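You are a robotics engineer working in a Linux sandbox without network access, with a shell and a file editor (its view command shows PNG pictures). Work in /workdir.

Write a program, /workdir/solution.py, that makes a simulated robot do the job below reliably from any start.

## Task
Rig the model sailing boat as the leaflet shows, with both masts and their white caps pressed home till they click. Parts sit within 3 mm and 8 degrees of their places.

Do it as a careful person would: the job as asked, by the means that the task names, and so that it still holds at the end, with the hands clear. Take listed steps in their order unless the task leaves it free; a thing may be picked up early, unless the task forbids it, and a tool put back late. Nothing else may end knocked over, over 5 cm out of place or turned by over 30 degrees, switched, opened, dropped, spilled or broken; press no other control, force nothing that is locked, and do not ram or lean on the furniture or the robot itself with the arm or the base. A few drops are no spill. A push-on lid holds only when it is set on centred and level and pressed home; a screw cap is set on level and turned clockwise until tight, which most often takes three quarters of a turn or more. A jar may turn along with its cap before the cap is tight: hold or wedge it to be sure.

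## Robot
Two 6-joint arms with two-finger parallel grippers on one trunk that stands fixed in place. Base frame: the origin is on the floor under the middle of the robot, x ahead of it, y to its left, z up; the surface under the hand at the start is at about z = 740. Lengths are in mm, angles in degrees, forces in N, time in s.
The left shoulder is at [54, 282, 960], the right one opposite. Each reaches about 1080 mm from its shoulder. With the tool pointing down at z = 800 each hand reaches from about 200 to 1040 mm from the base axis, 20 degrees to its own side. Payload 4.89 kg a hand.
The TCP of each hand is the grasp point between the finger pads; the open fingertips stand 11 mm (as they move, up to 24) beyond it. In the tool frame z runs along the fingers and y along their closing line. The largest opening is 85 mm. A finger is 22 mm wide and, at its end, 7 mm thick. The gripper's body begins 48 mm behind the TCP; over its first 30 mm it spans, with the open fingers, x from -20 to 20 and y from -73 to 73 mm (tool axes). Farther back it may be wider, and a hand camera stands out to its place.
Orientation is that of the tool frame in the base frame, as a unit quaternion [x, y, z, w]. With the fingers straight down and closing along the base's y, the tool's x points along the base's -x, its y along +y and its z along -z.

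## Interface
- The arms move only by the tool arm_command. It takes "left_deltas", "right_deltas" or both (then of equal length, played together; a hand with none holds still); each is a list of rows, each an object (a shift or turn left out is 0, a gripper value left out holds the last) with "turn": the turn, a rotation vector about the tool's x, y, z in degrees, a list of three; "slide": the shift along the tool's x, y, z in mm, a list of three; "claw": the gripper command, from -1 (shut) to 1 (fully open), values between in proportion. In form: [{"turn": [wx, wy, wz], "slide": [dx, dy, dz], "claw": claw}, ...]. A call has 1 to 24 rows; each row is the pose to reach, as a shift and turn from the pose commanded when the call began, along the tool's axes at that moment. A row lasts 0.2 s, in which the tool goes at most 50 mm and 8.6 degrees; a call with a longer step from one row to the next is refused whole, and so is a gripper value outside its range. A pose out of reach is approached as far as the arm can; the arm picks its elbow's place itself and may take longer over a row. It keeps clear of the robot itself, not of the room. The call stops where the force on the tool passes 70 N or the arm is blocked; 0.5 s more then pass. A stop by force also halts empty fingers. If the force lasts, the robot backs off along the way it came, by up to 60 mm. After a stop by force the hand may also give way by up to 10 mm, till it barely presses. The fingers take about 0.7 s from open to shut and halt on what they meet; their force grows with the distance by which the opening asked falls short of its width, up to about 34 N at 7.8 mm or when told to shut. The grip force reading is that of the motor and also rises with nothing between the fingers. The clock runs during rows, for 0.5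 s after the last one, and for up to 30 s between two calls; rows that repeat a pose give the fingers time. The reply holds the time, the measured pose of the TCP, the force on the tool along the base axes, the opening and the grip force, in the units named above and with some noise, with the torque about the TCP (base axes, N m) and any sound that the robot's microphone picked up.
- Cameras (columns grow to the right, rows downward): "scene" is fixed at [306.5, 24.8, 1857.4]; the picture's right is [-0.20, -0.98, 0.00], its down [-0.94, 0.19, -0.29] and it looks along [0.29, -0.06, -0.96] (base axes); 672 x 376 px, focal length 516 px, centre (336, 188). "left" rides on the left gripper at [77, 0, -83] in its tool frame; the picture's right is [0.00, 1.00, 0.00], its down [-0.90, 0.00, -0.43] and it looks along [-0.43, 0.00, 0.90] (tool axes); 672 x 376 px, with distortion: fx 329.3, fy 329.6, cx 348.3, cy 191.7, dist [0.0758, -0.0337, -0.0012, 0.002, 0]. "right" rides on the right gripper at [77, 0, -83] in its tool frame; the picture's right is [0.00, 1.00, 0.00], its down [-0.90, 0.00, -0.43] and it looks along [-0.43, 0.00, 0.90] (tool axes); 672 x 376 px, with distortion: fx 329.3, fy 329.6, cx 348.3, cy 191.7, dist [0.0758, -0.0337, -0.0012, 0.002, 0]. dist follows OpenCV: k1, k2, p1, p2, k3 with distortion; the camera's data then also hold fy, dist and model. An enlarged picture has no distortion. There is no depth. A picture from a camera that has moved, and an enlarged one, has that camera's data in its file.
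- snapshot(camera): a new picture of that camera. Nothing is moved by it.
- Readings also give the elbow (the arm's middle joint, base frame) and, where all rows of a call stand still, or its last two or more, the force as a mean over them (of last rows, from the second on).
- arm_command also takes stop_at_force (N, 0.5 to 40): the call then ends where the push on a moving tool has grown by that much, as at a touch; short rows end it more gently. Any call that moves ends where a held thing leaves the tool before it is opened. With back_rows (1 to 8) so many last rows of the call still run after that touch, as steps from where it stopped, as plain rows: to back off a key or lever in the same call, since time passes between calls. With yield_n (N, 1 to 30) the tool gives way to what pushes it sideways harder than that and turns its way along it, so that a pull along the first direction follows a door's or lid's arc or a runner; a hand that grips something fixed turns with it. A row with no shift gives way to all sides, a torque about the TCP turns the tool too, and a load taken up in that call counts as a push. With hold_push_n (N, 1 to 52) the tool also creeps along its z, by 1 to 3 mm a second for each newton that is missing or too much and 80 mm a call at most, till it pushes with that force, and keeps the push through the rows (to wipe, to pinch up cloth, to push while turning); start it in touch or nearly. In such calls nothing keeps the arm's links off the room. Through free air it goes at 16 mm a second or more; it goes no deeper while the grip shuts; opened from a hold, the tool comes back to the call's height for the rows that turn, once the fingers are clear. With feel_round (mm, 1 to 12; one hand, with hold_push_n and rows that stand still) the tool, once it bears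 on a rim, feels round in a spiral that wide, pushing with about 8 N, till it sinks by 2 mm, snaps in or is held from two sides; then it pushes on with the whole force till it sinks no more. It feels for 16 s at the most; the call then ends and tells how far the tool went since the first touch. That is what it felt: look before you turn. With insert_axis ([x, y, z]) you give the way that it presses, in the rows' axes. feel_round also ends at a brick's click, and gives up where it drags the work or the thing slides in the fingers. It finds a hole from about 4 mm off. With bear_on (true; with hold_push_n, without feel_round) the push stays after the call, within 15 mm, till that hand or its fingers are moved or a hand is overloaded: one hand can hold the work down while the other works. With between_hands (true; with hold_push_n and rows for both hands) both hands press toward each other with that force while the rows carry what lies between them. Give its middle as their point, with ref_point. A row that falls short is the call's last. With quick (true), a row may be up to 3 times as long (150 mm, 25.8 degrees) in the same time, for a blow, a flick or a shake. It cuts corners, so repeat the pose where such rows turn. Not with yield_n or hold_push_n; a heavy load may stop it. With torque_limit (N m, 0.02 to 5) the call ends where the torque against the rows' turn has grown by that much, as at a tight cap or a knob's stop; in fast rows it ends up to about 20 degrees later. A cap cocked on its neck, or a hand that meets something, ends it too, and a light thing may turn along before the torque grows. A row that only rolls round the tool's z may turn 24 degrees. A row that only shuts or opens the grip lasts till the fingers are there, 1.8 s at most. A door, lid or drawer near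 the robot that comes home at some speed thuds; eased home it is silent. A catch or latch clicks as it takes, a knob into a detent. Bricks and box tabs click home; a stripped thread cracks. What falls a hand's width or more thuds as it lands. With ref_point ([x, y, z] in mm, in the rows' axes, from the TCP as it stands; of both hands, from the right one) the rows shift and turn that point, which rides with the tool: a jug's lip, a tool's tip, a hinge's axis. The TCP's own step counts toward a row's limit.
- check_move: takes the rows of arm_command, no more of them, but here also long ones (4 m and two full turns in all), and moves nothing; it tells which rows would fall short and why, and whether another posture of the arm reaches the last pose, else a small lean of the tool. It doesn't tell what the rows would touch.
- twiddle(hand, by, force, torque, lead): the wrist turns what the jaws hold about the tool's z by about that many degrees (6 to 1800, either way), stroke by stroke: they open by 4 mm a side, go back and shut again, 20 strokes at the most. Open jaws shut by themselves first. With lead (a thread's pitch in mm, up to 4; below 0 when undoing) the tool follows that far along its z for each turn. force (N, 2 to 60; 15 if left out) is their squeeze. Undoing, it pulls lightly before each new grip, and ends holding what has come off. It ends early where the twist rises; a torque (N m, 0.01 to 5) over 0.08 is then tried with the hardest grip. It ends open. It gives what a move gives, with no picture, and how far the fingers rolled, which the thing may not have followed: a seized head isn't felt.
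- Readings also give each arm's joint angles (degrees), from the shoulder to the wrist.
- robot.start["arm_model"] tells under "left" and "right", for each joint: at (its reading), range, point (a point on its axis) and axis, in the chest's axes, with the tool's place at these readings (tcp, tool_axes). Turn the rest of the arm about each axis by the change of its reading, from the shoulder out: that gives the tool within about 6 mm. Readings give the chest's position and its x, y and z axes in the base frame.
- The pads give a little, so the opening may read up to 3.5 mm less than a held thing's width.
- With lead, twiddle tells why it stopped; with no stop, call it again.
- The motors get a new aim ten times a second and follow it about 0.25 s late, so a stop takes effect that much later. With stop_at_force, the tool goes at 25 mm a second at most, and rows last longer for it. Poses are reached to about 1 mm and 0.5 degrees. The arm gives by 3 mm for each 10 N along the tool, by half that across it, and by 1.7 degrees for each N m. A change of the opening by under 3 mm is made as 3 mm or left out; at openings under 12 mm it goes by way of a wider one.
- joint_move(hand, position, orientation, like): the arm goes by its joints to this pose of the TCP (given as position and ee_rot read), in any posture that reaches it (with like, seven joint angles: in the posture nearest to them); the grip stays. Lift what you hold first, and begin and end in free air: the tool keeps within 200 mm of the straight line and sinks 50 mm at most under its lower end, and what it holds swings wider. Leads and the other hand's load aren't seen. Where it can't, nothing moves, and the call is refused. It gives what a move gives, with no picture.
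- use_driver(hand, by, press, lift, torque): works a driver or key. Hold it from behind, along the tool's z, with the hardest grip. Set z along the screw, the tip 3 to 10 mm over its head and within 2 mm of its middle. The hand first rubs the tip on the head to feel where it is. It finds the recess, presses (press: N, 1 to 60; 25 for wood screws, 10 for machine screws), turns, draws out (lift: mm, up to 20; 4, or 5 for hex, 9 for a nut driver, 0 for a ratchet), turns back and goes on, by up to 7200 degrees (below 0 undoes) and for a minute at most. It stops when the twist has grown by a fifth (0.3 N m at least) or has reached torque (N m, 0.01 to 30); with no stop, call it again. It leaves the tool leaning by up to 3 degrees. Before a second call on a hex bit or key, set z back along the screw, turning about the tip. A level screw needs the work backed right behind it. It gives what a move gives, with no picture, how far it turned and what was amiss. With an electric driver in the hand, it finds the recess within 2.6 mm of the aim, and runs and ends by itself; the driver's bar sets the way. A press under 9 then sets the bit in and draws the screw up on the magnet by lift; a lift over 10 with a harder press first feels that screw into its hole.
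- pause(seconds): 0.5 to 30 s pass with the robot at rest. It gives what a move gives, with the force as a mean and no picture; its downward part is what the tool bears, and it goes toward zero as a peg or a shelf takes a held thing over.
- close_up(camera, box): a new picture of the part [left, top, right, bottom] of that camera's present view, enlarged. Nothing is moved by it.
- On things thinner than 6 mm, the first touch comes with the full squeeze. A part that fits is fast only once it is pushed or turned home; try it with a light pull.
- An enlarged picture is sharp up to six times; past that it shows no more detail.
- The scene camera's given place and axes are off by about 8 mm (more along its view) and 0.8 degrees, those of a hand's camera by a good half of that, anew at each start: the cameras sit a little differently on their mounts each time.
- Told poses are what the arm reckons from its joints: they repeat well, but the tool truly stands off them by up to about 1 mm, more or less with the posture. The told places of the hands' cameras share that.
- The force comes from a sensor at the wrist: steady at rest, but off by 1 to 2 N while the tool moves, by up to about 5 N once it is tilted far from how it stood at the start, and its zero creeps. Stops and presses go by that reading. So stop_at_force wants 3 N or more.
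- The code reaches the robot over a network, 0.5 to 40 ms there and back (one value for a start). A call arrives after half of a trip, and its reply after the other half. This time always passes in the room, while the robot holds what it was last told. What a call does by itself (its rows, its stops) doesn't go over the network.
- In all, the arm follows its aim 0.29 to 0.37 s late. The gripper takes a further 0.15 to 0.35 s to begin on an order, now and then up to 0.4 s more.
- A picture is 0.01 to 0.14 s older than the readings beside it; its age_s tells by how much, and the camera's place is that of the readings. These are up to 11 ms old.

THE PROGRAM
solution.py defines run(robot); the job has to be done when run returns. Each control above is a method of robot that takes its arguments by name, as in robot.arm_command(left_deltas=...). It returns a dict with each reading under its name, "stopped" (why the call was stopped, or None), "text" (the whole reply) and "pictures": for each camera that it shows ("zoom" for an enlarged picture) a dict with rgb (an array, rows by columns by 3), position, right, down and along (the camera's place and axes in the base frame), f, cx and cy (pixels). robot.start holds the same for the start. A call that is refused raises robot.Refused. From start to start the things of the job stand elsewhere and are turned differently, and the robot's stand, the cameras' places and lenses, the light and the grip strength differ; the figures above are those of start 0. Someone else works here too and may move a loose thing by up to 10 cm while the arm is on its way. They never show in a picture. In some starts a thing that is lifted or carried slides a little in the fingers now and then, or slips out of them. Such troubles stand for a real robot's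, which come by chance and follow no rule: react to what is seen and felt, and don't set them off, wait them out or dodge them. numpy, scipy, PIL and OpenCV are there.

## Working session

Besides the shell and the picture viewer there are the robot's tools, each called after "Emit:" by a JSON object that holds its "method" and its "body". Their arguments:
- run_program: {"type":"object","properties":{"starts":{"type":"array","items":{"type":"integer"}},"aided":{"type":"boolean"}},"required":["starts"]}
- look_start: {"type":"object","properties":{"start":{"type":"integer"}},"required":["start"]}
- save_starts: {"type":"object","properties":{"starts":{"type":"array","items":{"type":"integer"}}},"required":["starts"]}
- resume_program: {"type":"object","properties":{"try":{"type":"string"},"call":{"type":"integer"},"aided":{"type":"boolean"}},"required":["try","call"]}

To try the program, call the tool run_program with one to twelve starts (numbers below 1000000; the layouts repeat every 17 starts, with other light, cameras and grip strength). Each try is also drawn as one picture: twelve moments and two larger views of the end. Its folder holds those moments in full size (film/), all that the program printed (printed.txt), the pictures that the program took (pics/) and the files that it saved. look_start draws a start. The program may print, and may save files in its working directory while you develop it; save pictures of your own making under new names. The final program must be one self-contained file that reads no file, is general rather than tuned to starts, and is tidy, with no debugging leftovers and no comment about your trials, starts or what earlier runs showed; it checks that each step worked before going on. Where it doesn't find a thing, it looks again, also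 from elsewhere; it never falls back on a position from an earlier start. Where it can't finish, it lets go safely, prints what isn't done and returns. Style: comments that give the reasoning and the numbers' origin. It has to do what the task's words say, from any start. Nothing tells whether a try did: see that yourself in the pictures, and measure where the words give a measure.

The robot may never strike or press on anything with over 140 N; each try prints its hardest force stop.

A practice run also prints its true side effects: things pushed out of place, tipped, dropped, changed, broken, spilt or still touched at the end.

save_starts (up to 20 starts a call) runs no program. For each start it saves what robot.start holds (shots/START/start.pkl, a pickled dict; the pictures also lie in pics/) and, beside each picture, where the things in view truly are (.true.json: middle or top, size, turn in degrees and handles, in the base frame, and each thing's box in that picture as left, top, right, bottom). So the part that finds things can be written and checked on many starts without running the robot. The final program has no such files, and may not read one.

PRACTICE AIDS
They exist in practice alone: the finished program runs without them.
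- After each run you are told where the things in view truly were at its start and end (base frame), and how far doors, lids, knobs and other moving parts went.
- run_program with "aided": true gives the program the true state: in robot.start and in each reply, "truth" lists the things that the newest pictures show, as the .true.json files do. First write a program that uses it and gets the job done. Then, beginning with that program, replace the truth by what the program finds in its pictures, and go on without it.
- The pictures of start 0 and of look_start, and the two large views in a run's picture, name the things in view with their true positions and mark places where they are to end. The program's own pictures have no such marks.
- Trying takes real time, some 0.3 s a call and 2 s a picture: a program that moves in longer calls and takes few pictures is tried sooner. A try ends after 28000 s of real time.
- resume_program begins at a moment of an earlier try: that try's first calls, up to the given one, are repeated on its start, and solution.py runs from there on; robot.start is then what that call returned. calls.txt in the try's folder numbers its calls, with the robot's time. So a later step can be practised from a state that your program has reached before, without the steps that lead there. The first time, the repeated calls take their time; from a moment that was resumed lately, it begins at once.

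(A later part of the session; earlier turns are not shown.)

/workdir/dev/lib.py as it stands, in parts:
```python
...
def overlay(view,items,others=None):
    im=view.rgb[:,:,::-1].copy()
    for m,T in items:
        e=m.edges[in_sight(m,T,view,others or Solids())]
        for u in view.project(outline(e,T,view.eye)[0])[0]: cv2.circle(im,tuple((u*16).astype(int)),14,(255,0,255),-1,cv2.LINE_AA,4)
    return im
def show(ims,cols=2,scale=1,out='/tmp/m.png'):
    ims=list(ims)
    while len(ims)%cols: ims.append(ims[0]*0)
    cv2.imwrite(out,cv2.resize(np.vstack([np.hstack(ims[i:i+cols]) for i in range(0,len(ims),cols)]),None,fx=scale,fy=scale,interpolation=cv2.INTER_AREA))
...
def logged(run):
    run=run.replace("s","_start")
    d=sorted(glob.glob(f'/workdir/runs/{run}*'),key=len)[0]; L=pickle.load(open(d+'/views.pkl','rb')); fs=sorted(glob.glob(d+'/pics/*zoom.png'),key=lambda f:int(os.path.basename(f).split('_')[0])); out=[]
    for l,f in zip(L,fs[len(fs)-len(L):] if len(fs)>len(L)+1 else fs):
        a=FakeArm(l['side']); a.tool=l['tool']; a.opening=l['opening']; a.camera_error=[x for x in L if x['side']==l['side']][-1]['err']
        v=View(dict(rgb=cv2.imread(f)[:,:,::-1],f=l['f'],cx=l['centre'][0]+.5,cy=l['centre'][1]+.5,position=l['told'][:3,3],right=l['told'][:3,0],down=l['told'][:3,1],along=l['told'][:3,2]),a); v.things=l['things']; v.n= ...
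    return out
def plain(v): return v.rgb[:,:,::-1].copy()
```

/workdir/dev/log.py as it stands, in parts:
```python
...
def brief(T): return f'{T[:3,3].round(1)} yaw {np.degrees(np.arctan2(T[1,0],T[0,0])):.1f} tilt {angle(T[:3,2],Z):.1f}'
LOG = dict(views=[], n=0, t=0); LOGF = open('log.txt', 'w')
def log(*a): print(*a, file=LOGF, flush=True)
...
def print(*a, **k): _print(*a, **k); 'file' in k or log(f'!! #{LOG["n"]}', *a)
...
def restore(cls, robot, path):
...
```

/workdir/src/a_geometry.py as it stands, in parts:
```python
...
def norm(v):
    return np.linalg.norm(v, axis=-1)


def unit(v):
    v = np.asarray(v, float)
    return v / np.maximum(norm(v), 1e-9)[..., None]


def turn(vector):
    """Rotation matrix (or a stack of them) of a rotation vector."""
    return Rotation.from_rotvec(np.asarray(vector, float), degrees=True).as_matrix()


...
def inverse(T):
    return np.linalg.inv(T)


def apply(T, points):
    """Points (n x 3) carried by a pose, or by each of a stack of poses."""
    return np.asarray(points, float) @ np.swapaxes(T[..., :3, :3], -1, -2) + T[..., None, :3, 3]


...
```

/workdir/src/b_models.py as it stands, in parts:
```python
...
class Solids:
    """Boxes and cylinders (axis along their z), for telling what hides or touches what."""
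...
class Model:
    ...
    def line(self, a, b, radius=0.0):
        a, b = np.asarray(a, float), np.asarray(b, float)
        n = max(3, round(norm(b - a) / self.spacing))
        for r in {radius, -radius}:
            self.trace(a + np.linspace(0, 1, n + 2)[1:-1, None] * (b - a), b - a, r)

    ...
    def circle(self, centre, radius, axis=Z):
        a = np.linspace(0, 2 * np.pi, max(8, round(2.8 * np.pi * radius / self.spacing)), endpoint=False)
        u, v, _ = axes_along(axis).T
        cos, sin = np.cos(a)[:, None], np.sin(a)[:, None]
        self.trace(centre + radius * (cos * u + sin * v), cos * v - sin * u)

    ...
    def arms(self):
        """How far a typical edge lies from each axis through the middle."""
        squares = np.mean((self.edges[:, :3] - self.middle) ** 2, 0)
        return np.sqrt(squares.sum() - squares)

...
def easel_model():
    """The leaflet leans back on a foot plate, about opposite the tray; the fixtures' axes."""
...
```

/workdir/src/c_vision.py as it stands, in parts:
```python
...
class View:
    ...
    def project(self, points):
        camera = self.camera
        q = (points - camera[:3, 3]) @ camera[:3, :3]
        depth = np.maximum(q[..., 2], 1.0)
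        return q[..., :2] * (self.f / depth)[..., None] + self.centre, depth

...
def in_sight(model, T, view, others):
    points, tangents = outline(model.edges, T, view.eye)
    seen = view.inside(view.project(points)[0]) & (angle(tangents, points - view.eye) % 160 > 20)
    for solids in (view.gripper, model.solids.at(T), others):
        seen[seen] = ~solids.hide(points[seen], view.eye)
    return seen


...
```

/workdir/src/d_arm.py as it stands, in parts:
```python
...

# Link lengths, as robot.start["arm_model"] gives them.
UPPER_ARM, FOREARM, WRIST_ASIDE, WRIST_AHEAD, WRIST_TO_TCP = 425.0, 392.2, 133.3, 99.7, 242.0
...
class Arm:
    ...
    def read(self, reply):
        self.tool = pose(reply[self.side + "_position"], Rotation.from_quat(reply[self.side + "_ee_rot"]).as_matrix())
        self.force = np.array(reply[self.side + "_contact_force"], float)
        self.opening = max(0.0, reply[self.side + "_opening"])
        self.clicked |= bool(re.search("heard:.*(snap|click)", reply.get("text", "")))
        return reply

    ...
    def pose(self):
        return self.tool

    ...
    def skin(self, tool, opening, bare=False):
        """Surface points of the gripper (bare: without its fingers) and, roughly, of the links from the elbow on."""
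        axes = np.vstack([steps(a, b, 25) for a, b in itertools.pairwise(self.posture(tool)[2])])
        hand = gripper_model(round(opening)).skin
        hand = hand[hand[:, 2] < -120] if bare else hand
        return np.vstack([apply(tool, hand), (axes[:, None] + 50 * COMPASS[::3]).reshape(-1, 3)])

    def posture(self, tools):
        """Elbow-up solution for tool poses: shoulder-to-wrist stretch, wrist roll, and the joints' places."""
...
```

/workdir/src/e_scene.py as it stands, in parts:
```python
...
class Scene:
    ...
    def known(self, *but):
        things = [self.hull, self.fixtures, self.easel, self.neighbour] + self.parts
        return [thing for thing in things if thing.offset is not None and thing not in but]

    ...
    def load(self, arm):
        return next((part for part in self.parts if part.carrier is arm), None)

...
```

View /workdir/runs/022_start18/film.png

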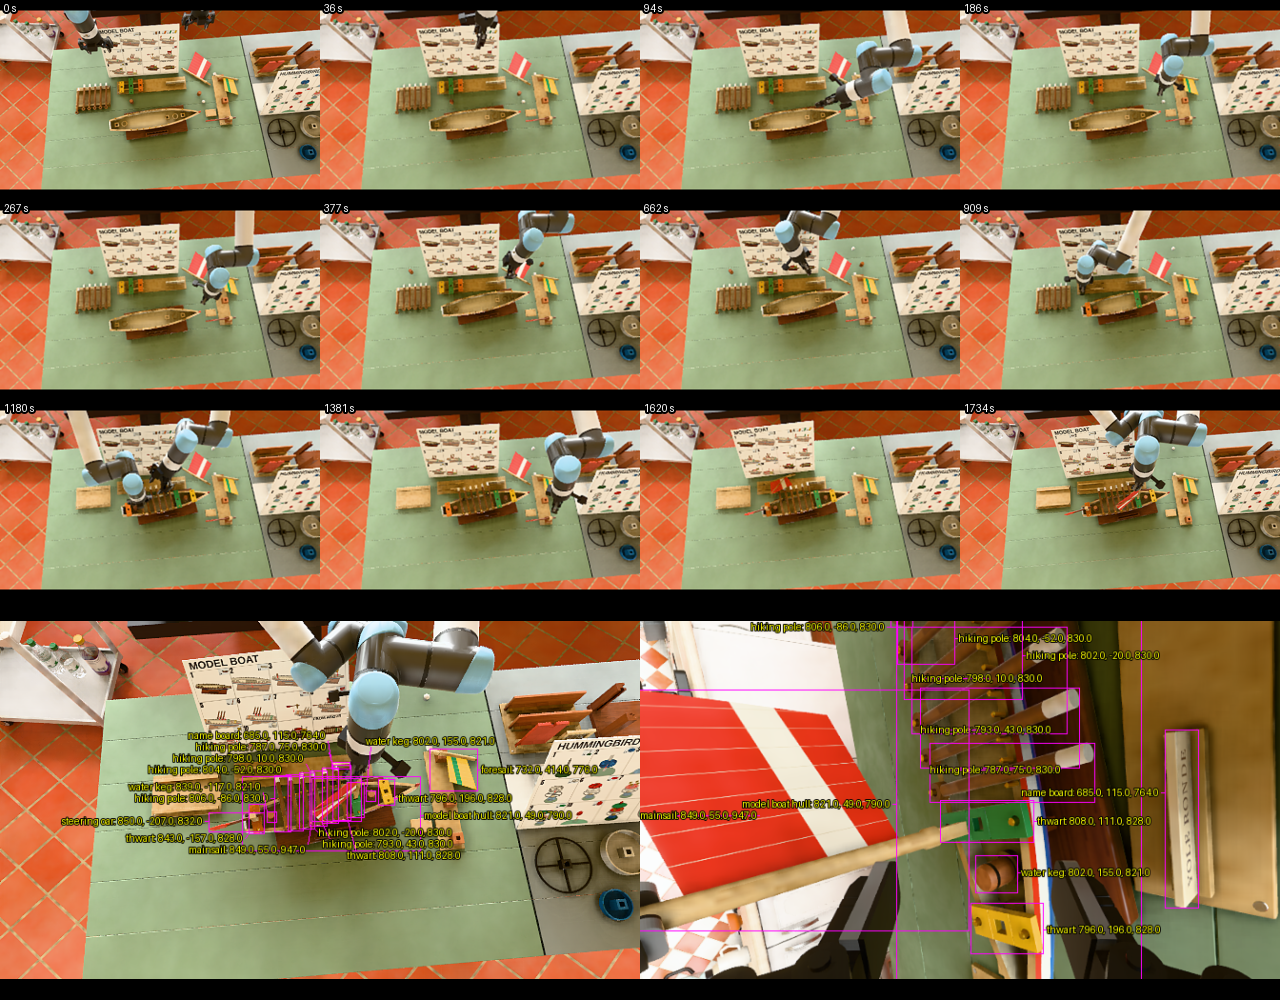

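```bash
cd /workdir/dev && cat > q.py <<'E'
from lib import *
exec(open('log.py').read().replace("open('log.txt', 'w')","open('/tmp/log.txt','w')"))
d=pickle.load(open('/workdir/runs/022_start18/r.pkl','rb'))
S=pickle.load(open('/workdir/runs/021_start18/state_731.pkl','rb'))
class R:
    start=S['start']
    def pause(s,**k): return d
j=restore(Job,R(),'/workdir/runs/021_start18/state_731.pkl')
a=j.arms[1]; s,r,J=a.posture(a.tool); print(a.base,s,r,J.round(),d['right_elbow'])
for t in j.known():
    p=apply(t.pose,t.model.skin); out=[]
    for u,v in itertools.pairwise(J):
        al=np.clip((p-u)@(v-u)/np.sum((v-u)**2),0,1); dd=norm(p-u-al[:,None]*(v-u)); out.append((dd.min().round(),p[dd.argmin()].round().tolist()))
    if min(o[0] for o in out)<150: print(t.name,out)
print(brief(j.easel.pose),brief(j.fixtures.pose))
b=j.arms[0]; print(b.posture(b.tool)[2].round())
print(json.dumps(S['start']['arm_model']['right'])[:1500])
E
python3 q.py; grep -o '"name": "[^"]*"' ../shots/1/pics/*scene.true.json | sort | uniq -c
```

```text
[  59.9 -420.   960.1] 675.0823419303704 -41.96756422266254 [[ 297. -204. 1239.]
 [ 554.   29. 1058.]
 [ 465.  128. 1058.]
 [ 532.  189. 1098.]] [291.9, -199.1, 1238.9]
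easel [(np.float64(159.0), [392.0, -31.0, 977.0]), (np.float64(109.0), [392.0, 123.0, 977.0]), (np.float64(109.0), [392.0, 123.0, 977.0])]
[684.5 -68.9 740.3] yaw -179.9 tilt 0.1 [684.5 -27.5 740.4] yaw -179.9 tilt 0.1
[[ 352.  350. 1261.]
 [ 733.  259. 1279.]
 [ 701.  129. 1279.]
 [ 798.  106. 1281.]]
{"at": [3.5, 9.42, 0.0, 98.58, 108.04, 90.03, 3.47], "range": [[-170.0, 170.0], [-95.0, 112.0], [0.0, 0.0], [2.0, 164.0], [-66.0, 273.0], [-170.0, 170.0], [-175.0, 175.0]], "point": [[60.0, -420.0, 0.0], [51.6, -282.3, 0.0], [51.6, -282.3, 0.0], [129.0, -408.8, 419.3], [501.1, -386.0, 298.1], [493.4, -259.3, 298.1], [593.3, -253.2, 198.2]], "axis": [[0.0, 0.0, 1.0], [-0.061, 0.9981, 0.0], [0.0, 0.0, 0.0], [-0.061, 0.9981, 0.0], [0.061, -0.9981, 0.0], [-0.9981, -0.061, -0.0006], [0.0006, -0.0005, -1.0]], "slides": [false, false, false, false, false, false, false], "tcp": [593.4, -253.3, 56.1], "tool_axes": [[-1.0, -0.0004, -0.0006], [-0.0004, 1.0, -0.0005], [0.0006, -0.0005, -1.0]]}
      1 "name": "foresail"
      6 "name": "hiking pole"
      1 "name": "mainsail"
      1 "name": "model boat hull"
      1 "name": "name board"
      1 "name": "steering oar"
      3 "name": "thwart"
      2 "name": "water keg"
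```

```bash
cd /workdir/dev && cat >> q.py <<'E'
c=json.load(open('/workdir/runs/022_start18/pics/854_scene.json')); print({k:v for k,v in c.items() if k!='rgb'})
im=cv2.imread('/workdir/runs/022_start18/pics/854_scene.png'); k=2; im=cv2.resize(im,None,fx=k,fy=k,interpolation=cv2.INTER_CUBIC)
def pr(p):
    q=(p-np.array(c['position']))@np.column_stack([c['right'],c['down'],c['along']]); return ((q[:,:2]/q[:,2:]*c['f']+(c['cx'],c['cy']))*k).astype(int)
for u in pr(apply(j.easel.pose,j.easel.model.skin[::7])): cv2.circle(im,tuple(u),1,(255,0,255),-1)
for arm in j.arms:
    U=pr(arm.posture(arm.tool)[2])
    for u,v in itertools.pairwise(U): cv2.line(im,tuple(u),tuple(v),(0,0,255),2)
cv2.imwrite('/tmp/m.png',im)
E
python3 q.py | tail -1
```

```text
{'position': [1117.3, 3.2, 1858.5], 'right': [0.065, 0.9979, 0.0], 'down': [0.9548, -0.0622, -0.2905], 'along': [-0.2899, 0.0189, -0.9569], 'f': 420.9, 'cx': 336.0, 'cy': 188.0, 'age_s': 0.031}
```

View /tmp/m.png

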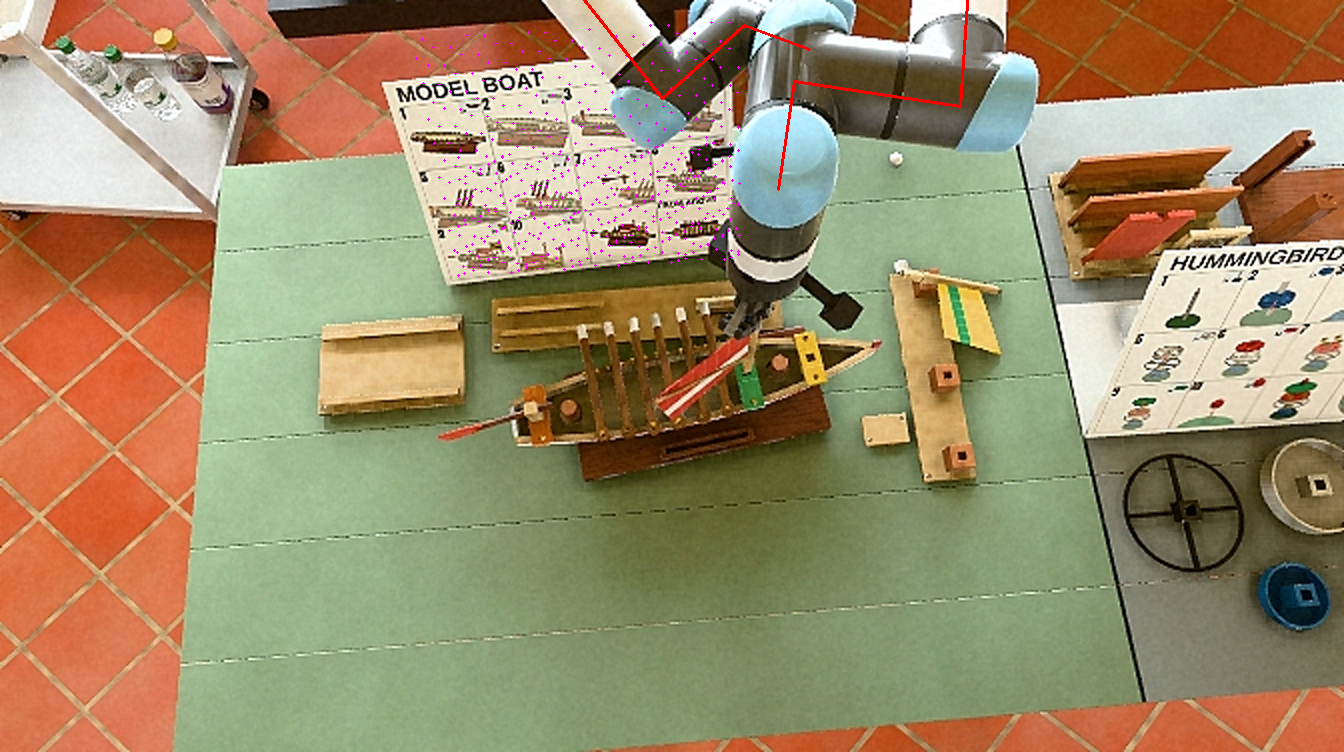

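```bash
cd /workdir && cat > solution.py <<'E'
import numpy as np
from scipy.spatial.transform import Rotation as Ro
def run(robot):
    s = robot.start
    print([l for l in s["text"].split("\n") if "stop" in l or "block" in l])
    R = Ro.from_quat(s["right_ee_rot"]).as_matrix()
    for d in ((0,0,1),(1,0,0),(0,1,0),(0,-1,0),(-1,0,0),(0,0,-1)):
        v = R.T @ np.array(d, float)
        r = robot.arm_command(right_deltas=[{"slide": (v*k).tolist()} for k in (4,8,12,16,16)])
        p = np.array(r["right_position"])
        print(d, p, (r["stopped"] or "")[:70])
        b = R.T @ (np.array(s["right_position"]) + (0,0,0) - p)
        r = robot.arm_command(right_deltas=[{"slide": (b*k).tolist()} for k in (.3,.6,1,1)])
        print("   back", r["right_position"], (r["stopped"] or "")[:70])
E
```

```text
(no output)
```

Emit:
{"method": "resume_program", "body": {"try": "021_start18", "call": 795}}

```text
start 18: the program ran to its end; ended at 1751 s after 12 calls; force stops 0; side effects: wyole mainsail is still touched; wyole leaflet is still touched; picture: runs/023_start18/film.png
truly, at the start (base frame, mm): model boat hull middle [908.0, -16.0, 790.0], turned 94.0 degrees; hiking pole middle [751.0, -453.0, 763.0], turned 88.0 degrees; hiking pole middle [733.0, -418.0, 763.0], turned 90.0 degrees; hiking pole middle [733.0, -386.0, 763.0], turned 90.0 degrees; hiking pole middle [733.0, -354.0, 763.0], turned 90.0 degrees; hiking pole middle [733.0, -322.0, 763.0], turned 90.0 degrees; hiking pole middle [733.0, -290.0, 763.0], turned 90.0 degrees; thwart middle [687.0, -200.0, 761.0], turned 89.0 degrees; thwart middle [685.0, -145.0, 761.0], turned 90.0 degrees; thwart middle [685.0, -89.0, 761.0], turned 90.0 degrees; water keg middle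 [780.0, -146.0, 758.0], turned 173.0 degrees; water keg middle [763.0, 247.0, 758.0], turned -26.0 degrees; name board middle [685.0, 115.0, 764.0], turned 90.0 degrees; steering oar middle [930.0, 334.0, 782.0], turned 90.0 degrees; mainsail middle [595.0, 287.0, 746.0], turned -38.0 degrees; foresail middle [732.0, 414.0, 776.0], turned -171.0 degrees
truly, at the end (base frame, mm): model boat hull middle [821.0, 49.0, 790.0], turned 98.0 degrees; hiking pole middle [806.0, -86.0, 830.0], turned 98.0 degrees; hiking pole middle [804.0, -52.0, 830.0], turned 97.0 degrees; hiking pole middle [802.0, -20.0, 830.0], turned 97.0 degrees; hiking pole middle [798.0, 10.0, 830.0], turned 97.0 degrees; hiking pole middle [793.0, 43.0, 830.0], turned 97.0 degrees; hiking pole middle [787.0, 75.0, 830.0], turned 97.0 degrees; thwart middle [796.0, 196.0, 828.0], turned 97.0 degrees; thwart middle [808.0, 111.0, 828.0], turned 97.0 degrees; thwart middle [843.0, -157.0, 828.0], turned 98.0 degrees; water keg middle [802.0, 155.0, 821.0], turned 100.0 degrees; water keg middle [839.0, -117.0, 821.0], turned -12.0 degrees; name board middle [685.0, 115.0, 764.0], turned 90.0 degrees; steering oar middle [850.0, -207.0, 832.0], turned 98.0 degrees; mainsail middle [848.0, 55.0, 947.0], turned 97.0 degrees; foresail middle [732.0, 414.0, 776.0], turned -171.0 degrees
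['stops so far: 2', 'stopped in row 22 (right hand): the arm was blocked (forearm on something outside); the commanded pose is now the measured one']
(0, 0, 1) [696.  113.2 952.6] 
   back [696.2, 113.2, 937.6] 
(1, 0, 0) [712.  113.5 937.4] 
   back [696.5, 112.9, 937.1] 
(0, 1, 0) [696.4 128.8 936.8] 
   back [696.3, 112.4, 937.0] 
(0, -1, 0) [696.   97.1 937.1] 
   back [697.2, 112.8, 937.1] 
(-1, 0, 0) [681.  112.5 937.2] 
   back [696.0, 112.9, 937.4] 
(0, 0, -1) [697.8 113.8 939. ] stopped in row 5 (right hand): the arm was blocked (forearm on somethi
   back [696.5, 113.3, 939.0]
```

```bash
cd /workdir/dev && cat > q.py <<'E'
from lib import *
m=easel_model()
ims=[]
for run,ns in (('021s18',(9,19)),('021s20',(9,19)),('021s22',(9,19))):
    V=logged(run); T=V[40].things['easel']; print(run,brief(T),brief(V[40].things['fixtures']))
    best=sorted(range(20),key=lambda n:-in_sight(m,T,V[n],Solids()).sum() if in_sight(m,T,V[n],Solids()).dtype==bool else -len(in_sight(m,T,V[n],Solids())))
    top=apply(T,[apply(pose((78,0,4),turn(-47*Y)),[(290,0,0)])[0]])
    best=sorted(range(20),key=lambda n:norm((V[n].project(top)[0][0]-(336,188))/(336,188)))[:2]
    for n in best: ims.append(overlay(V[n],[(m,T)]))
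show(ims,2,.9)
E
python3 q.py
```

```text
021s18 [684.5 -68.9 740.3] yaw -179.9 tilt 0.1 [684.5 -27.5 740.4] yaw -179.9 tilt 0.1
021s20 [634.7 -67.1 739.8] yaw 180.0 tilt 0.2 [634.7 -76.  739.7] yaw 180.0 tilt 0.2
021s22 [814.5  72.  741.3] yaw 0.1 tilt 0.3 [814.5  75.  741.3] yaw 0.1 tilt 0.3
```

View /tmp/m.png

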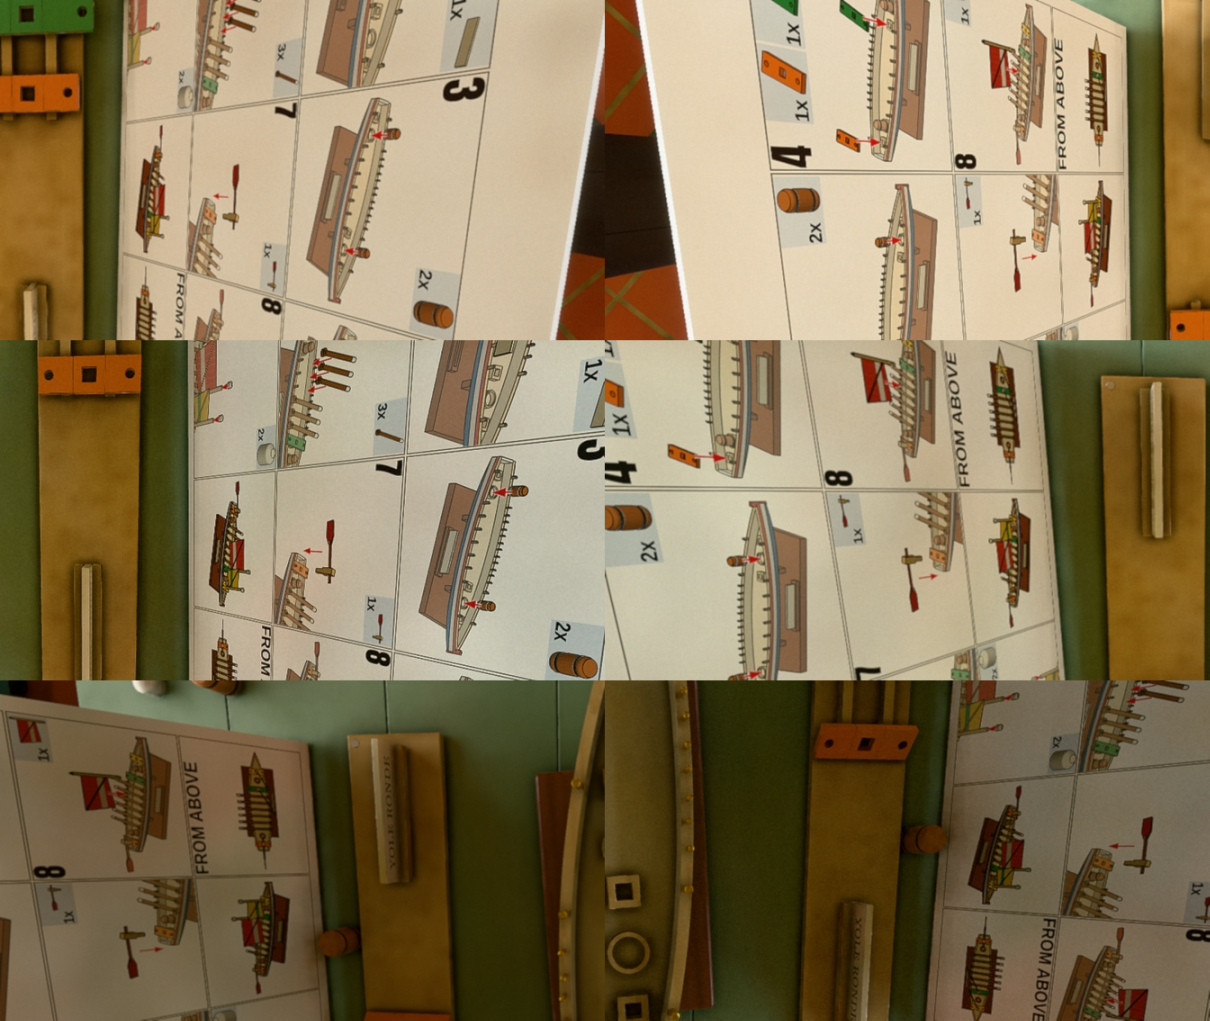

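```bash
cd /workdir/dev && cat > q.py <<'E'
from lib import *
sift=cv2.SIFT_create(); ims=[]
for run in ('021s18','021s20','021s22','021s21','021s24','021s25'):
    V=logged(run); F=V[40].things['fixtures']; E=V[40].things['easel']
    K=[sift.detectAndCompute(cv2.cvtColor(plain(v),cv2.COLOR_BGR2GRAY),None) for v in V[:20]]; P=[]
    for a,b in itertools.combinations(range(20),2):
        if norm(V[a].eye-V[b].eye)<80 or K[a][1] is None or K[b][1] is None or len(K[b][0])<2: continue
        for m,n in cv2.BFMatcher().knnMatch(K[a][1],K[b][1],k=2):
            if m.distance>.7*n.distance: continue
            rays=[]
            for v,k in ((V[a],K[a][0][m.queryIdx]),(V[b],K[b][0][m.trainIdx])):
                C=v.told@v.arm.camera_error; rays.append((C[:3,3],unit(C[:3,:3]@np.append((np.array(k.pt)-v.centre)/v.f,1))))
            (o1,d1),(o2,d2)=rays; t=np.linalg.lstsq(np.column_stack([d1,-d2]),o2-o1,rcond=None)[0]
            if norm(o1+t[0]*d1-o2-t[1]*d2)<2.5: P.append(o1+t[0]*d1)
    P=apply(inverse(F),np.array(P)); P=P[(P[:,0]>70)&(P[:,0]<330)&(abs(P[:,1])<280)&(P[:,2]>15)]
    w=np.ones(len(P),bool)
    for _ in range(6):
        c=np.linalg.lstsq(np.column_stack([P[w,2],P[w,1],np.ones(w.sum())]),P[w,0],rcond=None)[0]; r=P[:,0]-np.column_stack([P[:,2],P[:,1],np.ones(len(P))])@c; w=abs(r)<max(2,2*np.median(abs(r)))
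    print(run,w.sum(),'slope',np.degrees(np.arctan2(1,c[0])).round(1),'yaw',np.degrees(c[1]).round(1),'x0',c[2].round(1),'y',P[w,1].min().round(),P[w,1].max().round(),'zmax',P[w,2].max().round(),'easel y',(inverse(F)@E)[1,3].round())
    st=pickle.load(open(sorted(glob.glob(f'/workdir/runs/{run.replace("s","_start")}/state_*'))[0],'rb'))['start']['pictures']['scene']
    g=np.stack(np.meshgrid(np.arange(-300,300,1.5),np.arange(400,-20,-1.5)),-1).reshape(-1,2); s=np.arctan2(1,c[0]); z=g[:,1]*np.sin(s)
    W=apply(F,np.column_stack([c[0]*z+c[1]*g[:,0]+c[2],g[:,0],z])); q=(W-st['position'])@np.column_stack([st['right'],st['down'],st['along']]); uv=(q[:,:2]/q[:,2:]*st['f']+(st['cx'],st['cy'])).reshape(280,400,2).astype('f')
    im=cv2.remap(np.asarray(st['rgb'])[:,:,::-1].copy(),uv[...,0],uv[...,1],1); ey=(inverse(F)@E)[1,3]
    cv2.rectangle(im,(int((ey-203+300)/1.5),int((400-322)/1.5)),(int((ey+203+300)/1.5),int(395/1.5)),(255,0,255),1); ims.append(im)
show(ims,3,1)
E
python3 q.py
```

```text
021s18 26 slope 60.1 yaw 0.4 x0 67.0 y -124.0 222.0 zmax 198.0 easel y 41.0
021s20 67 slope 60.5 yaw -2.6 x0 75.2 y -203.0 137.0 zmax 162.0 easel y -9.0
021s22 176 slope 59.6 yaw 0.9 x0 73.6 y -187.0 182.0 zmax 158.0 easel y -3.0
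021s21 223 slope 60.1 yaw -0.0 x0 74.9 y -189.0 180.0 zmax 151.0 easel y 0.0
021s24 175 slope 59.6 yaw -0.0 x0 77.8 y -175.0 209.0 zmax 131.0 easel y 15.0
021s25 166 slope 60.1 yaw -1.5 x0 77.3 y -182.0 160.0 zmax 190.0 easel y 9.0
```

View /tmp/m.png

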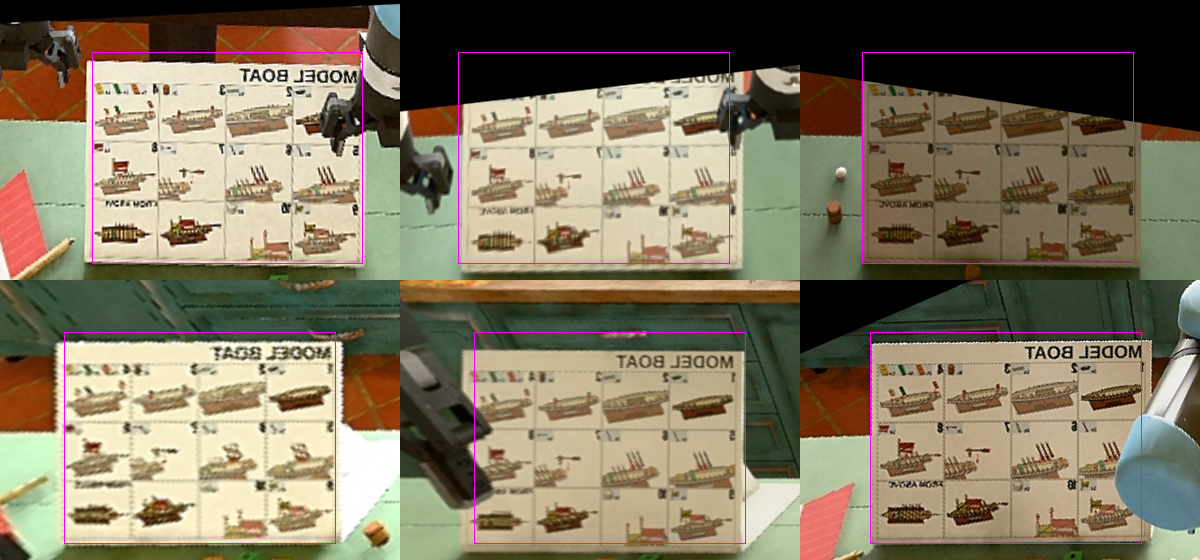

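```bash
cd /workdir/dev && grep -n "steering oar" ../runs/021_start18/log.txt | sed -n '1,22p' | cut -c1-200; grep -B3 "fingers met something" ../runs/021_start18/log.txt | grep "#" | cut -c1-150;  cat ../src/c_vision.py
```

```text
5:  cand steering oar v0-19  [0.79] [928.4 382.3 779.2] yaw 90.8 tilt 2.8 0.7s
216: plan steering oar cost 19 0s left pt [ 0.  0. 24.] w16 c0 tilt 28  left pt [ 0.  0. 24.] w16 c0 tilt 30
217:  cand steering oar v234-234  [0.74] [929.3 380.6 779.6] yaw 90.2 tilt 1.2 0.3s
218:!! #557 advance: the fingers met something on their way to the steering oar
222:  cand steering oar v239-240  [0.79] [929.6 382.4 780.1] yaw 89.9 tilt 1.7 0.4s
223: plan steering oar cost 32 0s left pt [ 0.  0. 24.] w16 c0 tilt 28  left pt [ 0.  0. 24.] w16 c0 tilt 29
224:  cand steering oar v241-241  [0.77] [930.  384.2 781.9] yaw 90.2 tilt 0.0 0.2s
225:!! #579 advance: the fingers met something on their way to the steering oar
229:  cand steering oar v246-247  [0.73] [929.2 382.6 780.4] yaw 90.2 tilt 2.4 0.5s
230: plan steering oar cost 45 0s left pt [ 0.  0. 24.] w16 c0 tilt 28  left pt [ 0.  0. 24.] w16 c0 tilt 31
231:  cand steering oar v248-248  [0.82] [930.1 384.6 781.8] yaw 89.9 tilt 2.7 0.2s
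232:!! #601 advance: the fingers met something on their way to the steering oar
236:  cand steering oar v253-254  [0.77] [929.1 382.6 780.5] yaw 90.1 tilt 2.5 0.3s
237: plan steering oar cost 57 4s left pt [ 0.  0. 24.] w16 c0 tilt 28  left pt [ 0.  0. 24.] w16 c0 tilt 31
238:  cand steering oar v255-255  [0.76] [930.1 384.5 782.1] yaw 90.2 tilt 0.0 0.3s
239:!! #622 advance: the fingers met something on their way to the steering oar
243:  cand steering oar v260-261  [0.79] [928.6 382.3 780.2] yaw 90.3 tilt 2.1 0.5s
244: plan steering oar cost 69 5s left pt [-50.    0.   10.7] w8 c12 tilt 41 stage [ 516.5  -80.5 1105.1] yaw -77.1 tilt 19.1 right pt [0. 0. 9.] w16 c4 tilt 16
245:  cand steering oar v262-262  [0.78 0.53 0.4 ] [929.8 384.8 779.6] yaw 90.7 tilt 2.6 0.3s
246: picked steering oar #646 o8.3
248: picked steering oar #655 o16.1
254:  cand steering oar v274-275  [0.72 0.72 0.68] [ 842.4 -157.   838.3] yaw 97.8 tilt 6.5 0.5s
!! #557 advance: the fingers met something on their way to the steering oar
!! #579 advance: the fingers met something on their way to the steering oar
!! #601 advance: the fingers met something on their way to the steering oar
!! #622 advance: the fingers met something on their way to the steering oar


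# ---------------------------------------------------------------------------- vision

# Hue, saturation and brightness (against the table's) of each material, from shade to glare.
COLOURS = {
    "table": ((55, 170), (0.08, 0.90), (0.3, 3.0)),
    "wood": ((34, 46), (0.25, 1.00), (0.45, 3.0)),
    "dark": ((8, 30), (0.45, 1.00), (0.1, 0.9)),
    "brown": ((21, 32), (0.55, 1.00), (0.45, 1.4)),
    "white": ((-90, 62), (0.00, 0.27), (1.0, 4.0)),
    "red": ((-15, 14), (0.35, 1.00), (0.7, 4.0)),
    "yellow": ((39, 52), (0.75, 1.00), (1.0, 4.0)),
    "green": ((84, 125), (0.70, 1.00), (0.3, 2.0)),
    "teal": ((132, 165), (0.55, 1.00), (0.4, 3.0)),
    "orange": ((22, 31), (0.88, 1.00), (0.8, 3.0)),
}
NOWHERE = np.zeros((0, 3))


def within(values, limits, soft):
    """1 between the limits, falling to 0 at the given distance outside them."""
    return np.clip(np.minimum(values - limits[0], limits[1] - values) / soft + 1, 0, 1)


def sample(image, uv):
    """Bilinear samples at pixel places (a x b x 2); zero outside the picture."""
    return cv2.remap(image, uv.astype(np.float32), None, cv2.INTER_LINEAR)


class View:
    """An enlarged (so undistorted) picture of a hand camera."""

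    def __init__(self, picture, arm, other_arm=Solids()):
        self.arm, self.told, self.tool = arm, told_camera(picture), arm.tool
        self.rgb, self.f = np.asarray(picture["rgb"], np.uint8), picture["f"]
        self.centre = np.array([picture["cx"], picture["cy"]]) - 0.5    # to whole pixels' middles
        self.size = np.array(self.rgb.shape[1::-1])
        self.gripper = gripper_model(round(arm.opening)).solids[:-2].at(arm.tool) + other_arm     # but not the camera itself
        self.gripper.halves = self.gripper.halves + 1.2
        self.layers = {}

    @property
    def camera(self):
        return self.told @ self.arm.camera_error

    @property
    def eye(self):
        return self.camera[:3, 3]

    def project(self, points):
        camera = self.camera
        q = (points - camera[:3, 3]) @ camera[:3, :3]
        depth = np.maximum(q[..., 2], 1.0)
        return q[..., :2] * (self.f / depth)[..., None] + self.centre, depth

    def rays(self, uv):
        return np.column_stack([(uv - self.centre) / self.f, np.ones(len(uv))]) @ self.camera[:3, :3].T

    def inside(self, uv, margin=4):
        return ((uv > margin) & (uv < self.size - margin)).all(-1)

    def smooth(self):
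        """The picture on a square-root scale, so that edges in the shade count like lit ones."""
        if "smooth" not in self.layers:
            self.layers["smooth"] = cv2.GaussianBlur(np.sqrt(self.rgb.astype(np.float32) + 8) * 20, (0, 0), 0.8)
        return self.layers["smooth"]

    def layer(self, name, level):
        """A colour's likeness, or the edges' directions, blurred and shrunk by 2 ** level (1 or more)."""
        if (name, level) not in self.layers:
            if level > 1:
                found = cv2.pyrDown(self.layer(name, level - 1)) * (1.6 if name == "edges" else 1)
            else:
                found = self.edge_field() if name == "edges" else self.likeness(name)
            self.layers[name, level] = found
        return self.layers[name, level]

    def likeness(self, colour):
        hue, saturation, value = cv2.split(cv2.cvtColor(cv2.pyrDown(self.rgb).astype(np.float32), cv2.COLOR_RGB2HSV))
        hue[hue > 270] -= 360
        hue[saturation < 0.09] = 40     # the hue of a grey is noise; the light is warm
        table = (hue > 62) & (hue < 170)
        value /= np.percentile(value[table], 70) if table.mean() > 0.05 else np.median(value) + 1
        hues, saturations, values = COLOURS[colour]
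        return (within(hue, hues, 5) * within(saturation, saturations, 0.15) * within(value, values, 0.3)).astype(np.float32)

    def edge_field(self):
        """Thin edges as vectors at twice their normal's angle, so that dark-light and light-dark agree."""
        gx, gy = (cv2.Sobel(self.smooth(), -1, *d, scale=1 / 8) for d in ((1, 0), (0, 1)))
        field = np.dstack([(gx * gx - gy * gy).sum(2), 2 * (gx * gy).sum(2)])
        power = norm(field) + 1e-6
        normal = np.arctan2(field[..., 1], field[..., 0]) / 2
        step = np.dstack([np.cos(normal), np.sin(normal)])
        grid = np.indices(self.size, np.float32).T
        crest = (power >= sample(power, grid + step)) & (power > sample(power, grid - step))
        return cv2.GaussianBlur(cv2.pyrDown(field * (4 * crest / (power + 40))[..., None]).astype(np.float32), (0, 0), 0.6)

    def look_up(self, name, uv, blur):
        level = int(np.clip(round(np.log2(blur)), 1, 4))
        return sample(self.layer(name, level), uv / 2 ** level)

    def snap(self, uv, normals, reach):
        """The edge nearest to each pixel place along its normal: offset (px) and a weight of 0 to 1."""
        s = np.arange(-int(2 * reach) - 3, int(2 * reach) + 4)
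        line, aside = uv[:, None] + s[:, None] * normals[:, None], normals[:, None, ::-1] * (1, -1)
        left, middle, right = (sample(self.smooth(), line + k * aside) for k in (-1.2, 0, 1.2))
        profile = (left + middle + right) / 3
        slope, skew = norm(profile[:, 2:] - profile[:, :-2]) / 2, norm(right - left)[:, 2:-2] / 2.4
        before, at, after, s = slope[:, :-2], slope[:, 1:-1], slope[:, 2:], s[2:-2]
        # A crest counts if it is stronger than the grain and runs within 35 degrees of the model's edge.
        weight = ((at >= before) & (at > after) & (at > 2.5) & (skew < 0.7 * at)) * at / (at + 8)
        best = np.arange(len(uv)), np.argmax(weight * np.exp(-0.5 * (s / reach) ** 2), 1)
        bend = np.minimum(before[best] - 2 * at[best] + after[best], -1e-6)
        return s[best[1]] + np.clip((before[best] - after[best]) / (2 * bend), -0.5, 0.5), weight[best]


def outline(edges, T, eye):
    """Edge samples in the base frame with their tangents, as seen from the eye; T may be a stack."""
    points, tangents = apply(T, edges[:, :3]), edges[:, 3:6] @ np.swapaxes(T[..., :3, :3], -1, -2)
    return points + edges[:, 6:] * unit(np.cross(tangents, points - eye)), tangents


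def in_sight(model, T, view, others):
    points, tangents = outline(model.edges, T, view.eye)
    seen = view.inside(view.project(points)[0]) & (angle(tangents, points - view.eye) % 160 > 20)
    for solids in (view.gripper, model.solids.at(T), others):
        seen[seen] = ~solids.hide(points[seen], view.eye)
    return seen


Fit = collections.namedtuple("Fit", "pose support seen weight")


def refine(model, T, views, others=Solids(), trust=(6, 6, 6, 10, 10, 10), about=None, expected=None,
           reach=(2.5, 1.5, 1, 0.6, 0.4)):
    """Pull a model's edges onto the pictures' edges by robust least squares.

    trust is how far the expected pose (or T) may be off (mm, degrees) along and round the axes of the
    frame about.  The Fit gives the share of the edges in sight that were met, how many samples were in
    sight, and the inverse covariance of the pose's shift and turn in that frame.
    """
    about = pose(apply(T, model.middle[None])[0]) if about is None else about
    moved = np.zeros(6) if expected is None else twist_of(inverse(about) @ T @ inverse(expected) @ about)
    prior, sight = np.diag(1 / np.square(np.array(trust, float))), {}
    for stage, span in enumerate(reach):
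        weight, pull, met, count = prior.copy(), -prior @ moved, 0.0, 0
        for view in views:
            if stage in (0, 2):
                sight[view] = model.edges[in_sight(model, T, view, others)]
            if len(sight[view]) < 4:
                continue
            points, tangents = outline(sight[view], T, view.eye)
            uv, depth = view.project(points)
            normals = unit(view.project(points + 0.1 * tangents)[0] - uv)[:, ::-1] * (-1, 1)
            pixel = depth.mean() / view.f
            offset, strength = view.snap(uv, normals, max(1.2, span / pixel))
            error = offset * depth / view.f
            # How the edge moves along its normal for each millimetre that the point moves.
            slope = np.column_stack([normals, -np.sum(normals * (uv - view.centre), 1) / view.f])
            slope = slope @ view.camera[:3, :3].T @ about[:3, :3]
            J = np.hstack([slope, np.radians(np.cross(apply(inverse(about), points), slope))])
            w = strength / (1 + (error / max(0.6 * span, pixel)) ** 2) ** 2 / (0.1 + pixel ** 2)
            weight += J.T @ (J * w[:, None])
            pull += J.T @ (w * error)
            met += np.sum((strength > 0) * np.exp(-0.5 * (error / (0.25 + 0.7 * pixel)) ** 2))
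            count += len(error)
        step = np.linalg.solve(weight, pull)
        moved += step
        T = about @ nudge(step) @ inverse(about) @ T
    return Fit(T, met / (count + 8), count, weight)


def polish(model, T, views, others, trust, about=None, expected=None, tries=10):
    """The best refinement from several starts: shading lines leave false fits a millimetre from the true one."""
    about = pose(apply(T, model.middle[None])[0]) if about is None else about
    expected = T if expected is None else expected
    fits = [refine(model, T, views, others, trust, about, expected)]
    for twist in RANDOM.normal(size=(tries, 6)) * trust * np.linspace(0, 0.8, tries)[:, None]:
        start = about @ nudge(twist) @ inverse(about) @ (expected if len(fits) % 2 else fits[0].pose)
        fits.append(refine(model, start, views, others, trust, about, expected, (1.2, 0.8, 0.5, 0.4)))
    return max(fits, key=lambda fit: fit.support + 0.01 * (fit is fits[0]))


def rate(model, poses, masks, blur):
    """How well each of many poses agrees with the masked views, blurred by so many millimetres."""
    sums, counts = np.zeros((2, len(poses))), np.zeros((2, len(poses)))
    middles = apply(poses, model.middle[None])[:, 0]
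    edges, facing = model.sketch
    for view, mask in masks.items():
        uv, depth = view.project(middles)
        near = view.inside(uv, -0.7 * model.radius * view.f / depth[:, None]) & (depth > 30)
        if not near.any():
            continue
        T, pixels = poses[near], blur * view.f / np.median(depth[near])
        for colour, probes in model.probes.items():
            uv, depth = view.project(apply(T, probes))
            reach, worth = np.moveaxis(sample(mask, uv / 4), -1, 0)
            ok = reach > depth - 14
            sums[0, near] += (ok * worth * view.look_up(colour, uv, pixels)).sum(1)
            counts[0, near] += ok.sum(1)
        way = np.einsum("ni,nij->nj", view.eye - middles[near], T[:, :3, :3])
        points, tangents = outline(edges, T, view.eye)
        uv, depth = view.project(points)
        dx, dy = np.moveaxis(unit(view.project(points + 0.5 * tangents)[0] - uv), -1, 0)
        ok = (sample(mask, uv / 4)[..., 0] > depth - 14) & facing[np.argmax(way @ COMPASS.T, 1)]
        field = view.look_up("edges", uv, pixels)
        sums[1, near] += (ok * np.clip(field[..., 0] * (dy * dy - dx * dx) - field[..., 1] * 2 * dx * dy, -0.2, 0.8)).sum(1)
        counts[1, near] += ok.sum(1)
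    # A pose of which little is in sight earns little, and one that sinks into the table is marked down.
    means = sums / (counts + [[0.3 * sum(map(len, model.probes.values()))], [0.2 * len(edges)]])
    return means[0] + 2 * means[1] - 0.03 * np.maximum(TABLE - 15 * (len(masks) == 1) - 2 - apply(poses, model.marks)[..., 2].min(1), 0)


def clutter(view, points):
    """Quarter-size picture of how far off the given surface points, or the fingers, end the view."""
    reach = np.full(view.size[::-1] // 4 + 1, 5e3, np.float32)
    uv, depth = view.project(points)
    ok = view.inside(uv, 0)
    if ok.any():
        np.minimum.at(reach, tuple(np.round(uv[ok] / 4).astype(int).T[::-1]), depth[ok])
        gap = int(np.clip(2 * view.f / np.median(depth[ok]), 2, 16)) | 1
        reach = cv2.morphologyEx(reach, cv2.MORPH_OPEN, np.ones((gap, gap), np.uint8))     # closes the gaps
    for corners in view.gripper[:12].corners():
        cv2.fillConvexPoly(reach, cv2.convexHull((view.project(corners)[0] / 4).astype(np.int32)), 0.0)
    return reach


def masks_for(views, fixed=NOWHERE, loose=NOWHERE):
    """For each view: how far it reaches, and what a colour counts for where a known thing explains it."""
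    masks = {}
    for view in views:
        taken = clutter(view, loose)
        worth = np.where(cv2.erode(taken, np.ones((2, 2), np.uint8)) < 5e3, 0.4, 1).astype(np.float32)
        masks[view] = np.dstack([np.minimum(taken, clutter(view, fixed)), worth])
    return masks


def distinct(model, poses, scores, count, apart):
    """Indices of the best poses, leaving out those that put the model about where a better one does."""
    order, kept = np.argsort(-scores)[:3000], []
    marks = apply(poses[order], model.marks)
    while len(order) and len(kept) < count:
        kept.append(order[0])
        far = norm(marks - marks[0]).mean(1) > apart
        order, marks = order[far], marks[far]
    return kept


def search(model, seeds, masks, start=6.0, keep=40, free=(1, 1, 1, 1, 1, 1)):
    """Improve rough poses by random trial at ever less blur; free scales the shifts and turns tried."""
    scores = np.concatenate([rate(model, part, masks, start) for part in np.array_split(seeds, len(seeds) // 2000 + 1)])
    poses = seeds[distinct(model, seeds, scores, keep, start)]
    for stage, blur in enumerate(np.geomspace(start, 1.2, 14)):
        twists = RANDOM.normal(size=(len(poses), 40, 6)) * RANDOM.random((len(poses), 40, 1)) * free * 1.3 * blur
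        twists[..., 3:] *= np.degrees(1 / model.arms)
        twists[:, 0] = 0
        nudges = pose(twists[..., :3], turn(twists[..., 3:].reshape(-1, 3)).reshape(-1, 40, 3, 3))
        trials = poses[:, None] @ pose(model.middle) @ nudges @ pose(-model.middle)
        scores = rate(model, trials.reshape(-1, 4, 4), masks, blur).reshape(-1, 40)
        best = trials[np.arange(len(poses)), scores.argmax(1)]
        poses = best[distinct(model, best, scores.max(1), max(5, int(keep * 0.9 ** stage)), blur)]
    return poses


def guesses(model, masks, count):
    """Random poses, resting or leaning, that put the model's main colour on a pixel of that colour."""
    colour, probes = next(iter(model.probes.items()))
    eyes, rays, weights = [], [], []
    for view, mask in masks.items():
        likeness = view.layer(colour, 2)
        rows, columns = np.nonzero(likeness > 0.3)
        rays.append(view.rays(4.0 * np.column_stack([columns, rows])))
        eyes.append(np.tile(view.eye, (len(rows), 1)))
        weights.append((likeness[rows, columns] * mask[rows, columns, 1]) ** 2 / view.f ** 2 * (view.eye[2] - TABLE) ** 2)
    eyes, rays, weights = np.vstack(eyes), np.vstack(rays), np.concatenate(weights)
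    if not len(weights):
        return np.zeros((0, 4, 4))
    chosen = RANDOM.choice(len(weights), count, p=weights / weights.sum())
    ups = RANDOM.choice(model.ups, count) + RANDOM.normal(size=(count, 3)) * RANDOM.choice([0.02, 0.4], (count, 1))
    R = turn(RANDOM.uniform(0, 360, (count, 1)) * Z) @ turn(swing(unit(ups), Z))
    probe = np.einsum("nij,nj->ni", R, RANDOM.choice(probes, count))
    # Most things lie on the table or on a plate; a dropped one may be up on the hull.
    floor = TABLE + RANDOM.choice([0, 0, 0, 8, 18, 100], count) * RANDOM.uniform(0.4, 1, count)
    height = floor - (R[:, 2] @ model.marks.T).min(1) + probe[:, 2]
    along = (height - eyes[chosen, 2]) / rays[chosen, 2]
    return pose(eyes[chosen] + along[:, None] * rays[chosen] - probe, R)


def calibrate(arm, model, T, views):
    """Correct a hand camera's told place so that views from all round agree on a thing standing at T."""
    about = pose(apply(T, model.middle[None])[0])
    for reach in ((3, 2, 1, 0.6), (1, 0.6, 0.4)):
        fits = []
        for view in views:
            firsts = [T]
            if reach[0] > 1:        # the told place may be 15 mm off, more than edges can be paired across
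                seeds = shifted(T, patch(*[steps(-15, 15, 2.5)] * 3))
                firsts = search(model, seeds, masks_for([view]), start=2.5, keep=12, free=(1, 1, 2, 0, 0, 1))
            fit = max((refine(model, first, [view], trust=(8, 8, 8, 1.5, 1.5, 1.5), about=about, reach=reach)
                       for first in firsts), key=lambda fit: fit.support)
            # The arm's own errors add some 0.4 mm and 0.08 degrees to each view.
            spread = inverse(fit.weight) + np.diag(np.repeat([0.4, 0.08], 3) ** 2)
            if fit.support > 0.55:
                fits.append((view.camera, fit.pose, np.linalg.cholesky(inverse(spread)).T))
        if len(fits) < 3:
            raise Trouble(f"the {arm.side} camera could not be calibrated")

        def misfit(x):
            true = about @ nudge(x[6:]) @ inverse(about) @ T
            rows = [weight @ twist_of(inverse(about) @ camera @ nudge(x[:6]) @ inverse(camera) @ seen @ inverse(true) @ about)
                    for camera, seen, weight in fits]
            level = [(true[2, 3] - TABLE) / 1.0, true[0, 2] / 0.003, true[1, 2] / 0.003]
            return np.concatenate(rows + [level, twist_of(arm.camera_error @ nudge(x[:6])) / np.repeat([6, 0.6], 3)])

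        x = least_squares(misfit, np.zeros(12), loss="soft_l1", f_scale=2).x
        arm.camera_error = arm.camera_error @ nudge(x[:6])
        T = about @ nudge(x[6:]) @ inverse(about) @ T
    return T
```

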